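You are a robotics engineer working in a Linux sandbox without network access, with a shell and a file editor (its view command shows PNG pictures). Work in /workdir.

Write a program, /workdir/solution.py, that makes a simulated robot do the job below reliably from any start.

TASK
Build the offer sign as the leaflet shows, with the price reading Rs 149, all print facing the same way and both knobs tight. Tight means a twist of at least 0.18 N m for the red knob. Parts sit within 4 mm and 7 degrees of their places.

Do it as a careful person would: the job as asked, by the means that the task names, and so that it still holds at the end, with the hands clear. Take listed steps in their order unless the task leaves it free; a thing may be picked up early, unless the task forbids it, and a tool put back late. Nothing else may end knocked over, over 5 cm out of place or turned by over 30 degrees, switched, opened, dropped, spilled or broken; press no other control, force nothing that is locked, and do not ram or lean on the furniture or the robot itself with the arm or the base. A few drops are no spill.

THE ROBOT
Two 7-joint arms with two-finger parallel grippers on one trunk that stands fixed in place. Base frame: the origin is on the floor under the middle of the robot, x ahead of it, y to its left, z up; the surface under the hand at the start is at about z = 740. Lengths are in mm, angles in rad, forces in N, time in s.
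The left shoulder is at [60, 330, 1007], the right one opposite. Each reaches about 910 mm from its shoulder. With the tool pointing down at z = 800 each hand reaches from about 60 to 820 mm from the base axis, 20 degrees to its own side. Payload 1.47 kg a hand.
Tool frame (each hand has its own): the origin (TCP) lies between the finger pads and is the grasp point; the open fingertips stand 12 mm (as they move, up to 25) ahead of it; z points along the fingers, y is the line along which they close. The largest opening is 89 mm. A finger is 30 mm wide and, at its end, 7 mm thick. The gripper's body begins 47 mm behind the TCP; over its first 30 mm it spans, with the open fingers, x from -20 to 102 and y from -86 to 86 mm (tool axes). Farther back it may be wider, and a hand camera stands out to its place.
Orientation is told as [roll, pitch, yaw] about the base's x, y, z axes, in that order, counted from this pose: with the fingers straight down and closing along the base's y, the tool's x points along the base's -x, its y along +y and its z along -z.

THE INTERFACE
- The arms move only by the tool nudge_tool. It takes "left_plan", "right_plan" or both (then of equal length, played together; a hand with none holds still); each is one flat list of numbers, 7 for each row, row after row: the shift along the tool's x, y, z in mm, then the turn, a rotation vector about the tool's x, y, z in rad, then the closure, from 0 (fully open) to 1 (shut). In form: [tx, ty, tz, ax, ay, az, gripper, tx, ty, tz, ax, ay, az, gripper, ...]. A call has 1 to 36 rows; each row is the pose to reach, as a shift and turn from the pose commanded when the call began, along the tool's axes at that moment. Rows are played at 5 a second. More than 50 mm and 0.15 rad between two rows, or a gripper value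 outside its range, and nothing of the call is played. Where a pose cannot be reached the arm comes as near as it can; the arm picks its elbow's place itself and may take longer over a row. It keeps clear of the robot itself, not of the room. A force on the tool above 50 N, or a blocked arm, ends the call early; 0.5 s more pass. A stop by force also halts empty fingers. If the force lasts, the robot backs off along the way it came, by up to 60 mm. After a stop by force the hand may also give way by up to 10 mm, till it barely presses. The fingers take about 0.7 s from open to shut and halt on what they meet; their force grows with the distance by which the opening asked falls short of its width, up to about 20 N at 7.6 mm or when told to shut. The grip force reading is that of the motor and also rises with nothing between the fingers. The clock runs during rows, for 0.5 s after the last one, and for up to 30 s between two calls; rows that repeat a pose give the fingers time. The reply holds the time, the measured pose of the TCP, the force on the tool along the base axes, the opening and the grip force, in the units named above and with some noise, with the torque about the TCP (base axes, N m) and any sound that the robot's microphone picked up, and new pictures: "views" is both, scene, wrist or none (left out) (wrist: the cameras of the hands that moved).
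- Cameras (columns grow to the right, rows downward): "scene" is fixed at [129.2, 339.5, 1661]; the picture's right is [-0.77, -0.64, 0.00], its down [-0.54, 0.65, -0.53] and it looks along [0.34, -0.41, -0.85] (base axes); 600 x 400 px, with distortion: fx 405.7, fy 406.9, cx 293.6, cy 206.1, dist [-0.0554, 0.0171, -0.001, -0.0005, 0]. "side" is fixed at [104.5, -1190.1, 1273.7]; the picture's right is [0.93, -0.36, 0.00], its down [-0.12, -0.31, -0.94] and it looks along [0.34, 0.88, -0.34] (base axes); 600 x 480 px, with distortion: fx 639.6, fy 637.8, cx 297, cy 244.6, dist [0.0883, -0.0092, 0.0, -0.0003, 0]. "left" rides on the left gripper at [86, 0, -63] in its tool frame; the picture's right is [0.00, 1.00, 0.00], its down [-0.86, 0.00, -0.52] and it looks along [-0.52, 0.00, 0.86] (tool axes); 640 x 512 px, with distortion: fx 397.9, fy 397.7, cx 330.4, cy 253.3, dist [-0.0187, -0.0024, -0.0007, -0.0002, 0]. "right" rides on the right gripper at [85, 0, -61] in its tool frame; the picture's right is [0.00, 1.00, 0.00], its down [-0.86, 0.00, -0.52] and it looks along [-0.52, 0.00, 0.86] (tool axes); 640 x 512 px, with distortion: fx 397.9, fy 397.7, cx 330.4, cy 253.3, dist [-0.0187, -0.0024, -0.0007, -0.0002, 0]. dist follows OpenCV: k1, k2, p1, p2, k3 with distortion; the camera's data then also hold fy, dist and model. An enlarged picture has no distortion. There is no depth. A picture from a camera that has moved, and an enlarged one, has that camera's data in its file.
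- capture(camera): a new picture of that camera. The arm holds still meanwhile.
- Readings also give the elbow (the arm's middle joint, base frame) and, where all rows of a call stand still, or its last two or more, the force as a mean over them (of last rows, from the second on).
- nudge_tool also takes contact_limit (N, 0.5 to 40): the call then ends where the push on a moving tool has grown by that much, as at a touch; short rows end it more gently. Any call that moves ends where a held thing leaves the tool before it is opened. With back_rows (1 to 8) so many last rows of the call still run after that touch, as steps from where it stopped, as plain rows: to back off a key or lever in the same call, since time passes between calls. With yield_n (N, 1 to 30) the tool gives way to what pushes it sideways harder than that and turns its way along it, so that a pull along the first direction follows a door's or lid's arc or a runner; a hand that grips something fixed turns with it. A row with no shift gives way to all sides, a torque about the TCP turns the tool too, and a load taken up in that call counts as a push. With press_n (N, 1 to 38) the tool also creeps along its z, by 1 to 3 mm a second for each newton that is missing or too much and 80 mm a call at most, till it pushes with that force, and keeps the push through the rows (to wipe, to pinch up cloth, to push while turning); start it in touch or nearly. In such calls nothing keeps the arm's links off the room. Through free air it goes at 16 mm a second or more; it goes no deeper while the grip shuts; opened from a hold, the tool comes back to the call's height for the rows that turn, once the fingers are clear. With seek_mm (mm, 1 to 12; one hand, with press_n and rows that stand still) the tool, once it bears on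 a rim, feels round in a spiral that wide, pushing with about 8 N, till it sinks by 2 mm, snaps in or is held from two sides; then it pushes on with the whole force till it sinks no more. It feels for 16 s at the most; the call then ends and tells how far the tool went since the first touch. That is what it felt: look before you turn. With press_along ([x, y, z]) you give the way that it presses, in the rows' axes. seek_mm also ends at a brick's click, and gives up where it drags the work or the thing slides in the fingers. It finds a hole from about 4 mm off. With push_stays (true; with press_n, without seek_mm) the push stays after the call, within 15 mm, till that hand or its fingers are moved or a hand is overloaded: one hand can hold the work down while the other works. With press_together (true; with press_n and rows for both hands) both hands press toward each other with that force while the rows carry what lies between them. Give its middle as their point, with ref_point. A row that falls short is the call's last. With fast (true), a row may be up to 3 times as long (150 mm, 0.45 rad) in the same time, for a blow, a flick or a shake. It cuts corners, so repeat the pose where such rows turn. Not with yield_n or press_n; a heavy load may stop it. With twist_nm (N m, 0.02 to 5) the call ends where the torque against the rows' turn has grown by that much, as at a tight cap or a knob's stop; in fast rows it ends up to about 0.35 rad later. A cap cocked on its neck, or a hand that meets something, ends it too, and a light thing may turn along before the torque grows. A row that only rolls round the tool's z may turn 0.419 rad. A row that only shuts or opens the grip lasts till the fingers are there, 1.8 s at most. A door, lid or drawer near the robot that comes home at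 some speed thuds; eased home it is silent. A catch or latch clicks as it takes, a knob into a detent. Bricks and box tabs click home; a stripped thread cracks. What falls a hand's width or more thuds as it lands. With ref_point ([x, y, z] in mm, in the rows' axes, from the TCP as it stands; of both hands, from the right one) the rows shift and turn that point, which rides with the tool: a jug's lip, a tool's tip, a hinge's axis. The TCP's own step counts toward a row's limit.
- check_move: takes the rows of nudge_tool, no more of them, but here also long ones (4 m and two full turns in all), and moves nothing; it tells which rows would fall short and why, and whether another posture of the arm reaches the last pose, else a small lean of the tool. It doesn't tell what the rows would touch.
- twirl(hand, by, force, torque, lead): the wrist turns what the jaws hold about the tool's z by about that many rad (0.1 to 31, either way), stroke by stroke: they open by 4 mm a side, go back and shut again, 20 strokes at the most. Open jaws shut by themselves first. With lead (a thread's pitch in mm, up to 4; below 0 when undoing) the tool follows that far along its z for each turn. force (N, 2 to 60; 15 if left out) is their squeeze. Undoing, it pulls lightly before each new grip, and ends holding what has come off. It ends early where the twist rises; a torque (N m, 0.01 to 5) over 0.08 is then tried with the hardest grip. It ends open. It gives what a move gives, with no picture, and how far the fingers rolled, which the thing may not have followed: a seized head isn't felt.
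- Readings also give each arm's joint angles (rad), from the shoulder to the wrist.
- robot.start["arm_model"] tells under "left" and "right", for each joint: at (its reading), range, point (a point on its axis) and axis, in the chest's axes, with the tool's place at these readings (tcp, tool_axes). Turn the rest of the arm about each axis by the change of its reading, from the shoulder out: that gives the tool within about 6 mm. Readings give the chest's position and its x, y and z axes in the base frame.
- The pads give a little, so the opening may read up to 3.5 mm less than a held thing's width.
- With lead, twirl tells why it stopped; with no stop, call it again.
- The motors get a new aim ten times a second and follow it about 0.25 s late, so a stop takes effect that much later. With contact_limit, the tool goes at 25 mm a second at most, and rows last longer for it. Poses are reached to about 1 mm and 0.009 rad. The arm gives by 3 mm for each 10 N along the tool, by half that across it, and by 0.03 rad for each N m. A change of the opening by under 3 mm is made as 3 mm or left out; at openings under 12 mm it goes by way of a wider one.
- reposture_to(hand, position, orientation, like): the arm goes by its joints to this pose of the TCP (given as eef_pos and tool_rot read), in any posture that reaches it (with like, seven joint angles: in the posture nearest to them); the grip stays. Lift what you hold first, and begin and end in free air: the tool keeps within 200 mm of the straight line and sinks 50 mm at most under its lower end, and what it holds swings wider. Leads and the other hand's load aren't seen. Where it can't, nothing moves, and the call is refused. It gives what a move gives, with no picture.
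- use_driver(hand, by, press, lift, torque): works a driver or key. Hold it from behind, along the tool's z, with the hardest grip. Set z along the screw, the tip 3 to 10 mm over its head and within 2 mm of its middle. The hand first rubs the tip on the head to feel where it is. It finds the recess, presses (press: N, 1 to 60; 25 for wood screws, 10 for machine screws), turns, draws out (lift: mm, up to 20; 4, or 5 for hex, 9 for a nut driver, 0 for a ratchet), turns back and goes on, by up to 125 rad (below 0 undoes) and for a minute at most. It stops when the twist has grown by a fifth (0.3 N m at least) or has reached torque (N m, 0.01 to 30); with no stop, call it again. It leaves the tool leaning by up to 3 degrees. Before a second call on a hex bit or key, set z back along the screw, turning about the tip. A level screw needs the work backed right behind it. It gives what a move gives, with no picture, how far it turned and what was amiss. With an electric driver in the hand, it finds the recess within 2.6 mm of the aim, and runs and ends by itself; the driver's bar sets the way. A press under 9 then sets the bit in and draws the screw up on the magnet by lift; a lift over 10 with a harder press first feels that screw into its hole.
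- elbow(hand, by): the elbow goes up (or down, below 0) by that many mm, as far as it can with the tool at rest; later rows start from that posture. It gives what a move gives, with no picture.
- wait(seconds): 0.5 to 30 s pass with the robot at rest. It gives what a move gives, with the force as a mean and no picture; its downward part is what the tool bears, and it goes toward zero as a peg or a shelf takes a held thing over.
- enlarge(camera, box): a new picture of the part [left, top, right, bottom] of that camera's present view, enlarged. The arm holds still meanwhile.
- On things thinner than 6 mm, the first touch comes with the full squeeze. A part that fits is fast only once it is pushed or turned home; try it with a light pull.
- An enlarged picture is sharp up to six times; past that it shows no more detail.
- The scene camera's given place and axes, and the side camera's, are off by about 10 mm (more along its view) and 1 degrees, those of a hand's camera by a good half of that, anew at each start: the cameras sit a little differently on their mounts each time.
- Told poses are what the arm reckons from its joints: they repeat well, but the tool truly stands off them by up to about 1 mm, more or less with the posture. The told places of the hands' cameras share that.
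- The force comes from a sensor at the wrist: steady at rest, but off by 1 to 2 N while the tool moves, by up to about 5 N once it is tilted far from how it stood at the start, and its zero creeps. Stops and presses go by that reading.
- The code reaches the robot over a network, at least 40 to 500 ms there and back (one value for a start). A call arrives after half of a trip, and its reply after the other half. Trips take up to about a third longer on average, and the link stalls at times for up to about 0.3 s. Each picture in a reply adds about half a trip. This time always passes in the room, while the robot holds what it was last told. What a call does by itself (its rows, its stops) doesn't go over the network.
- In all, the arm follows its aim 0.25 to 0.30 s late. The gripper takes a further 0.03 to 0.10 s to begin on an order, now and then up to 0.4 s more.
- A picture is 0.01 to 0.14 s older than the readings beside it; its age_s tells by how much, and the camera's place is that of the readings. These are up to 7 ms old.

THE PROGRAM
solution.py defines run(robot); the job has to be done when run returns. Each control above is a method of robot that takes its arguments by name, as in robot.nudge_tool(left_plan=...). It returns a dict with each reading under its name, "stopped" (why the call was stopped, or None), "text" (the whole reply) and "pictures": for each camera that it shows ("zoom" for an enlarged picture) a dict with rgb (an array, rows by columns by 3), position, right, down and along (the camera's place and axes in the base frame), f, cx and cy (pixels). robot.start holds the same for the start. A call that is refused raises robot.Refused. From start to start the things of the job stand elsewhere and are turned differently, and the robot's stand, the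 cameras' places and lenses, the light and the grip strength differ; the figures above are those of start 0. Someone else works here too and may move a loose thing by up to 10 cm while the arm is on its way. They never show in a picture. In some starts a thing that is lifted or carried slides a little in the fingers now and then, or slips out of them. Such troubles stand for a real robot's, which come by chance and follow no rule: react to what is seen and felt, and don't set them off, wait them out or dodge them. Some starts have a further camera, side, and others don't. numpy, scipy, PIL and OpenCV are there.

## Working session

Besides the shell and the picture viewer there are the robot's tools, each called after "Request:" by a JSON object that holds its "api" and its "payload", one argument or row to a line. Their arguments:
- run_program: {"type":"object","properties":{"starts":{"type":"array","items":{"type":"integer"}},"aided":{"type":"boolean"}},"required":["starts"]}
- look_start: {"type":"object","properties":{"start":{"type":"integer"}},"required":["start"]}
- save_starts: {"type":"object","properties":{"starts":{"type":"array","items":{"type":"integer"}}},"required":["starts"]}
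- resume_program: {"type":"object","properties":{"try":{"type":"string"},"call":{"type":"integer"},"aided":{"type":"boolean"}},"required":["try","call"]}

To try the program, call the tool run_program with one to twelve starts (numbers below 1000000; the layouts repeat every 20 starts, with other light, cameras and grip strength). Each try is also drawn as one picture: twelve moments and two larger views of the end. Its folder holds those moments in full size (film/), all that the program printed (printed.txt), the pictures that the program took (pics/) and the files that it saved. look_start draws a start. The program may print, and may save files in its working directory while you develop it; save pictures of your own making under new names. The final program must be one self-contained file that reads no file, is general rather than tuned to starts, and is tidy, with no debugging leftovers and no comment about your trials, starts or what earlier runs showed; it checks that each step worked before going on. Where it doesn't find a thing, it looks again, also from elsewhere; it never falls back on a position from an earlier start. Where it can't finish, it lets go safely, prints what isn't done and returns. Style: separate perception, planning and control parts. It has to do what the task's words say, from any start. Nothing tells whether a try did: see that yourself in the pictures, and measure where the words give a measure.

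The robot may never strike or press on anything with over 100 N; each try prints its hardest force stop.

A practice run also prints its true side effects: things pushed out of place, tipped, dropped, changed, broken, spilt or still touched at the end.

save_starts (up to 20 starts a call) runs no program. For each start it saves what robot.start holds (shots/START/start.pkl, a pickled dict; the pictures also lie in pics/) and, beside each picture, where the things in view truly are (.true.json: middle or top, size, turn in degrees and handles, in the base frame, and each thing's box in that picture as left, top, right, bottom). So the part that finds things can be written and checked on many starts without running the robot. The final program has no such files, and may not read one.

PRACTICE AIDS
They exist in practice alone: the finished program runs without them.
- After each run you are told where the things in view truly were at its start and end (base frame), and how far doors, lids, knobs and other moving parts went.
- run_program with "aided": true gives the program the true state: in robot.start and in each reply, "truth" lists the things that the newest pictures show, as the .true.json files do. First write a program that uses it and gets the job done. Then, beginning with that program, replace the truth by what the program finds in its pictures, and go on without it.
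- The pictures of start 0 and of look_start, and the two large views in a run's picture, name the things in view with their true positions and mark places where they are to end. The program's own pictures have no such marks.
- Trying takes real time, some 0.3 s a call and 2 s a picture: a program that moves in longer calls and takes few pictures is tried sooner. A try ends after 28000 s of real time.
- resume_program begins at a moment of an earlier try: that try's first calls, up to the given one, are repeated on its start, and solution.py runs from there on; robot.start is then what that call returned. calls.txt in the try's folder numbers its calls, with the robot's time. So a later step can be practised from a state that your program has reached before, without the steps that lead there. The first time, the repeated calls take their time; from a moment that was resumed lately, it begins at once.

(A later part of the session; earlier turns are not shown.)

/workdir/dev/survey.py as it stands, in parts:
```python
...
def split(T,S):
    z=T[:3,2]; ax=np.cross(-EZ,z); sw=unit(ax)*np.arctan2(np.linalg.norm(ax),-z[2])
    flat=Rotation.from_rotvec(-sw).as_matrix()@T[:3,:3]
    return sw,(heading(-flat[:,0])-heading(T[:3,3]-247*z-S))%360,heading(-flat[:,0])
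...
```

View /workdir/runs/069_start359/film.png

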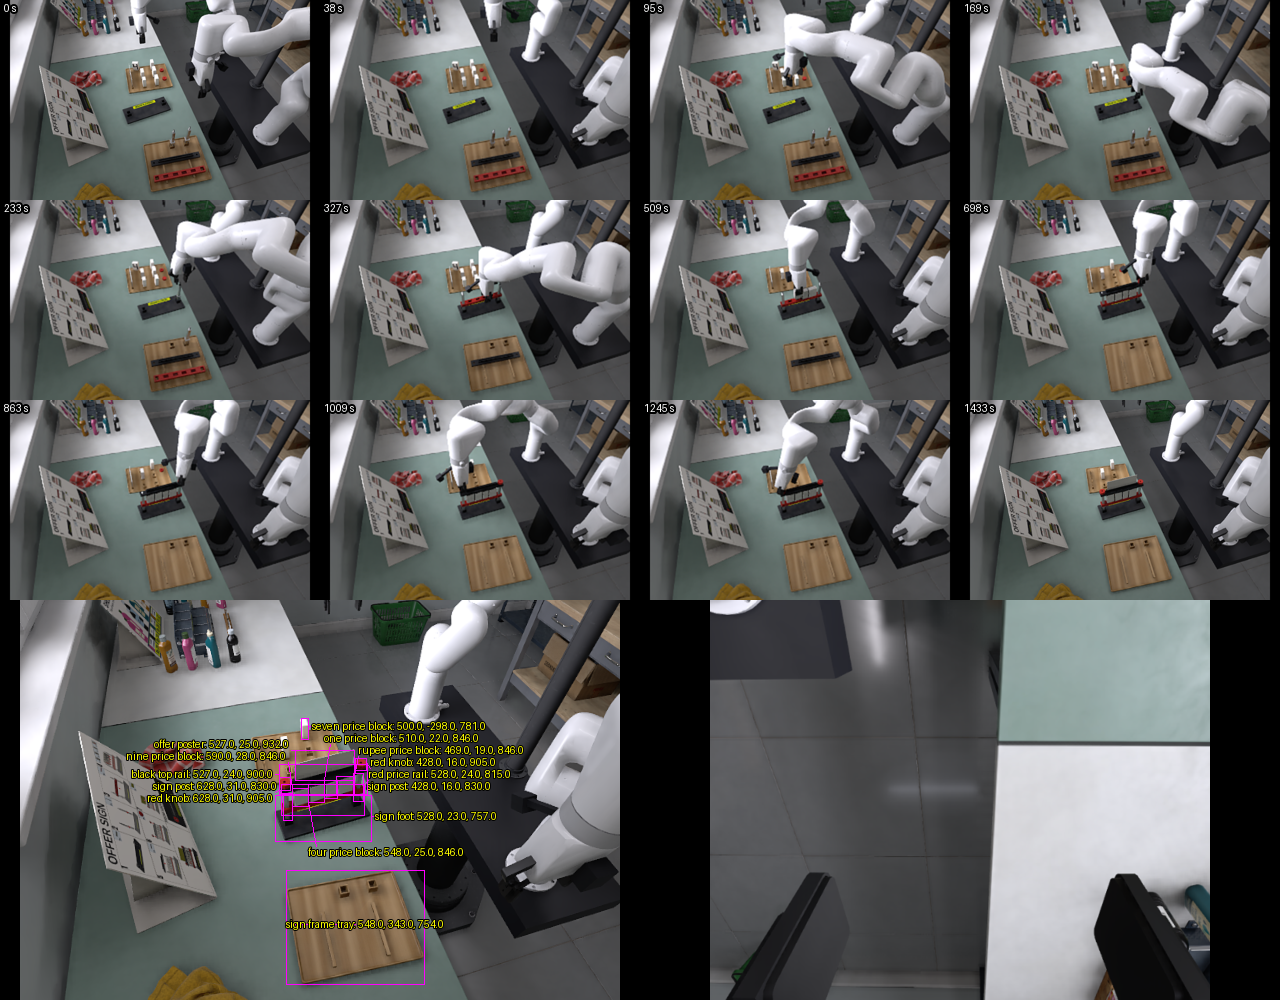

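```bash
cd /workdir; for s in 068_start34{0,1,2,3,4,5,6,7,8,9} 068_start35{0,1} 069_start35{2,3,4,5,6,7,8,9}; do echo "$s: $(wc -l < runs/$s/calls.txt) calls; $(cat runs/$s/printed.txt | tr '\n' '|')"; done; ls runs/069_start355; tail -5 runs/069_start355/calls.txt | cut -c1-250; grep -ci "thud" runs/06[89]_start*/calls.txt; grep -ci "left the tool\|leaves the tool\|slip" runs/06[89]_start*/calls.txt
```

```text
068_start340: 678 calls; The sign is built.|
068_start341: 793 calls; The sign is built.|
068_start342: 708 calls; The sign is built.|
068_start343: 764 calls; The sign is built.|
068_start344: 770 calls; The sign is built.|
068_start345: 746 calls; The sign is built.|
068_start346: 762 calls; The sign is built.|
068_start347: 725 calls; The sign is built.|
068_start348: 773 calls; The sign is built.|
068_start349: 720 calls; The sign is built.|
068_start350: 713 calls; The sign is built.|
068_start351: 731 calls; The sign is built.|
069_start352: 732 calls; The sign is built.|
069_start353: 715 calls; The sign is built.|
069_start354: 714 calls; The sign is built.|
069_start355: 835 calls; The sign is built.|
069_start356: 787 calls; The sign is built.|
069_start357: 786 calls; The sign is built.|
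069_start358: 713 calls; The sign is built.|
069_start359: 779 calls; The sign is built.|
calls.txt
film
film.png
pics
printed.txt
solution.py
831 1871.3 s wait
832 1871.9 s capture
833 1877.4 s nudge_tool
834 1879.7 s nudge_tool
835 1881.8 s reposture_to
runs/068_start340/calls.txt:0
runs/068_start341/calls.txt:0
runs/068_start342/calls.txt:0
runs/068_start343/calls.txt:0
runs/068_start344/calls.txt:0
runs/068_start345/calls.txt:0
runs/068_start346/calls.txt:0
runs/068_start347/calls.txt:0
runs/068_start348/calls.txt:0
runs/068_start349/calls.txt:0
runs/068_start350/calls.txt:0
runs/068_start351/calls.txt:0
runs/069_start352/calls.txt:0
runs/069_start353/calls.txt:0
runs/069_start354/calls.txt:0
runs/069_start355/calls.txt:0
runs/069_start356/calls.txt:0
runs/069_start357/calls.txt:0
runs/069_start358/calls.txt:0
runs/069_start359/calls.txt:0
runs/068_start340/calls.txt:0
runs/068_start341/calls.txt:0
runs/068_start342/calls.txt:0
runs/068_start343/calls.txt:0
runs/068_start344/calls.txt:0
runs/068_start345/calls.txt:0
runs/068_start346/calls.txt:0
runs/068_start347/calls.txt:0
runs/068_start348/calls.txt:0
runs/068_start349/calls.txt:0
runs/068_start350/calls.txt:0
runs/068_start351/calls.txt:0
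runs/069_start352/calls.txt:0
runs/069_start353/calls.txt:0
runs/069_start354/calls.txt:0
runs/069_start355/calls.txt:0
runs/069_start356/calls.txt:0
runs/069_start357/calls.txt:0
runs/069_start358/calls.txt:0
runs/069_start359/calls.txt:0
```

View /workdir/runs/069_start355/film.png

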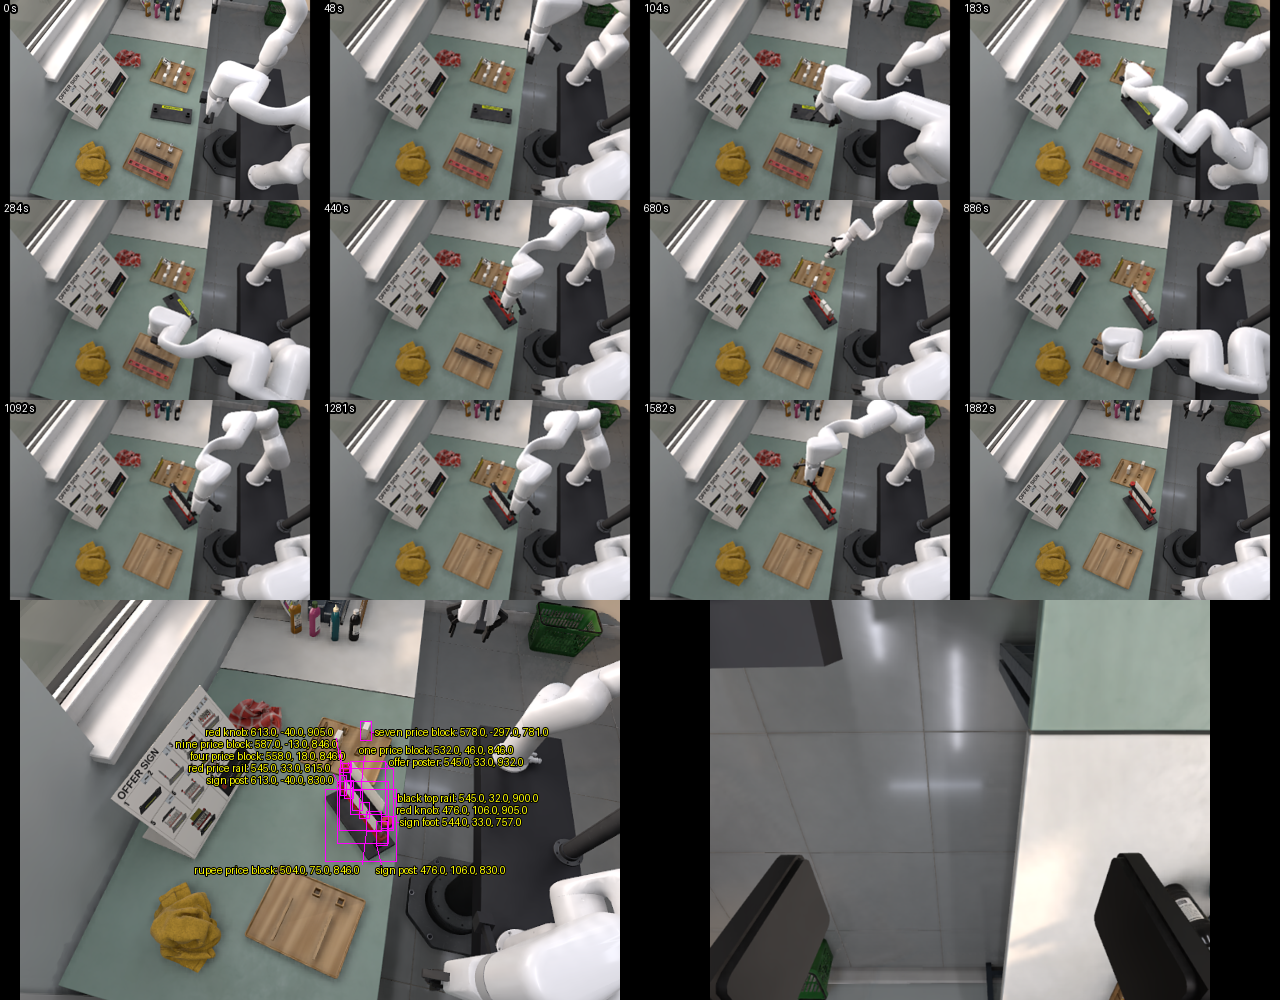

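```bash
cd /workdir; python - <<'E'
import re,glob,collections
for d in sorted(glob.glob('runs/06[89]_start*')):
    L=[l.split() for l in open(d+'/calls.txt')]
    t=[float(l[1]) for l in L]; n=[l[3] for l in L]
    dur=collections.Counter(); cnt=collections.Counter()
    for i in range(1,len(L)):
        dur[n[i]]+=t[i]-t[i-1]; cnt[n[i]]+=1
    print(d[5:], round(t[-1]), {k:(cnt[k],round(dur[k])) for k in ('nudge_tool','capture','reposture_to','twirl','check_move','wait')})
E
ls runs/069_start355/pics | wc -l; ls runs/069_start355/pics | tail -8
```

```text
068_start340 1180 {'nudge_tool': (363, 914), 'capture': (83, 7), 'reposture_to': (4, 13), 'twirl': (0, 0), 'check_move': (0, 0), 'wait': (226, 244)}
068_start341 1594 {'nudge_tool': (431, 1213), 'capture': (100, 31), 'reposture_to': (3, 9), 'twirl': (0, 0), 'check_move': (0, 0), 'wait': (257, 338)}
068_start342 1266 {'nudge_tool': (380, 990), 'capture': (88, 5), 'reposture_to': (8, 23), 'twirl': (0, 0), 'check_move': (0, 0), 'wait': (230, 246)}
068_start343 1459 {'nudge_tool': (411, 1114), 'capture': (96, 20), 'reposture_to': (6, 18), 'twirl': (0, 0), 'check_move': (0, 0), 'wait': (249, 305)}
068_start344 1404 {'nudge_tool': (407, 1061), 'capture': (97, 19), 'reposture_to': (4, 13), 'twirl': (0, 0), 'check_move': (0, 0), 'wait': (260, 309)}
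068_start345 1379 {'nudge_tool': (405, 1065), 'capture': (89, 15), 'reposture_to': (4, 9), 'twirl': (0, 0), 'check_move': (0, 0), 'wait': (246, 288)}
068_start346 1404 {'nudge_tool': (409, 1087), 'capture': (98, 15), 'reposture_to': (4, 11), 'twirl': (0, 0), 'check_move': (0, 0), 'wait': (249, 289)}
068_start347 1338 {'nudge_tool': (393, 1050), 'capture': (91, 10), 'reposture_to': (6, 18), 'twirl': (0, 0), 'check_move': (0, 0), 'wait': (233, 258)}
068_start348 1414 {'nudge_tool': (421, 1096), 'capture': (94, 15), 'reposture_to': (6, 15), 'twirl': (0, 0), 'check_move': (0, 0), 'wait': (250, 285)}
068_start349 1430 {'nudge_tool': (391, 1093), 'capture': (88, 22), 'reposture_to': (5, 18), 'twirl': (0, 0), 'check_move': (0, 0), 'wait': (234, 294)}
068_start350 1328 {'nudge_tool': (384, 1022), 'capture': (88, 11), 'reposture_to': (8, 29), 'twirl': (0, 0), 'check_move': (0, 0), 'wait': (231, 263)}
068_start351 1475 {'nudge_tool': (393, 1107), 'capture': (91, 29), 'reposture_to': (9, 26), 'twirl': (0, 0), 'check_move': (0, 0), 'wait': (235, 308)}
069_start352 1279 {'nudge_tool': (393, 1001), 'capture': (91, 6), 'reposture_to': (6, 13), 'twirl': (0, 0), 'check_move': (0, 0), 'wait': (240, 257)}
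069_start353 1297 {'nudge_tool': (382, 987), 'capture': (85, 14), 'reposture_to': (3, 8), 'twirl': (0, 0), 'check_move': (0, 0), 'wait': (243, 286)}
069_start354 1270 {'nudge_tool': (383, 986), 'capture': (86, 8), 'reposture_to': (6, 15), 'twirl': (0, 0), 'check_move': (0, 0), 'wait': (237, 259)}
069_start355 1882 {'nudge_tool': (452, 1380), 'capture': (108, 61), 'reposture_to': (5, 16), 'twirl': (0, 0), 'check_move': (0, 0), 'wait': (268, 421)}
069_start356 1377 {'nudge_tool': (424, 1081), 'capture': (101, 8), 'reposture_to': (5, 11), 'twirl': (0, 0), 'check_move': (0, 0), 'wait': (255, 275)}
069_start357 1359 {'nudge_tool': (429, 1075), 'capture': (99, 5), 'reposture_to': (5, 15), 'twirl': (0, 0), 'check_move': (0, 0), 'wait': (251, 262)}
069_start358 1334 {'nudge_tool': (385, 1024), 'capture': (88, 15), 'reposture_to': (6, 20), 'twirl': (0, 0), 'check_move': (0, 0), 'wait': (232, 273)}
069_start359 1433 {'nudge_tool': (417, 1094), 'capture': (95, 15), 'reposture_to': (6, 21), 'twirl': (0, 0), 'check_move': (0, 0), 'wait': (259, 302)}
224
886_right.json
886_right.png
890_right.json
890_right.png
893_right.json
893_right.png
897_right.json
897_right.png
```

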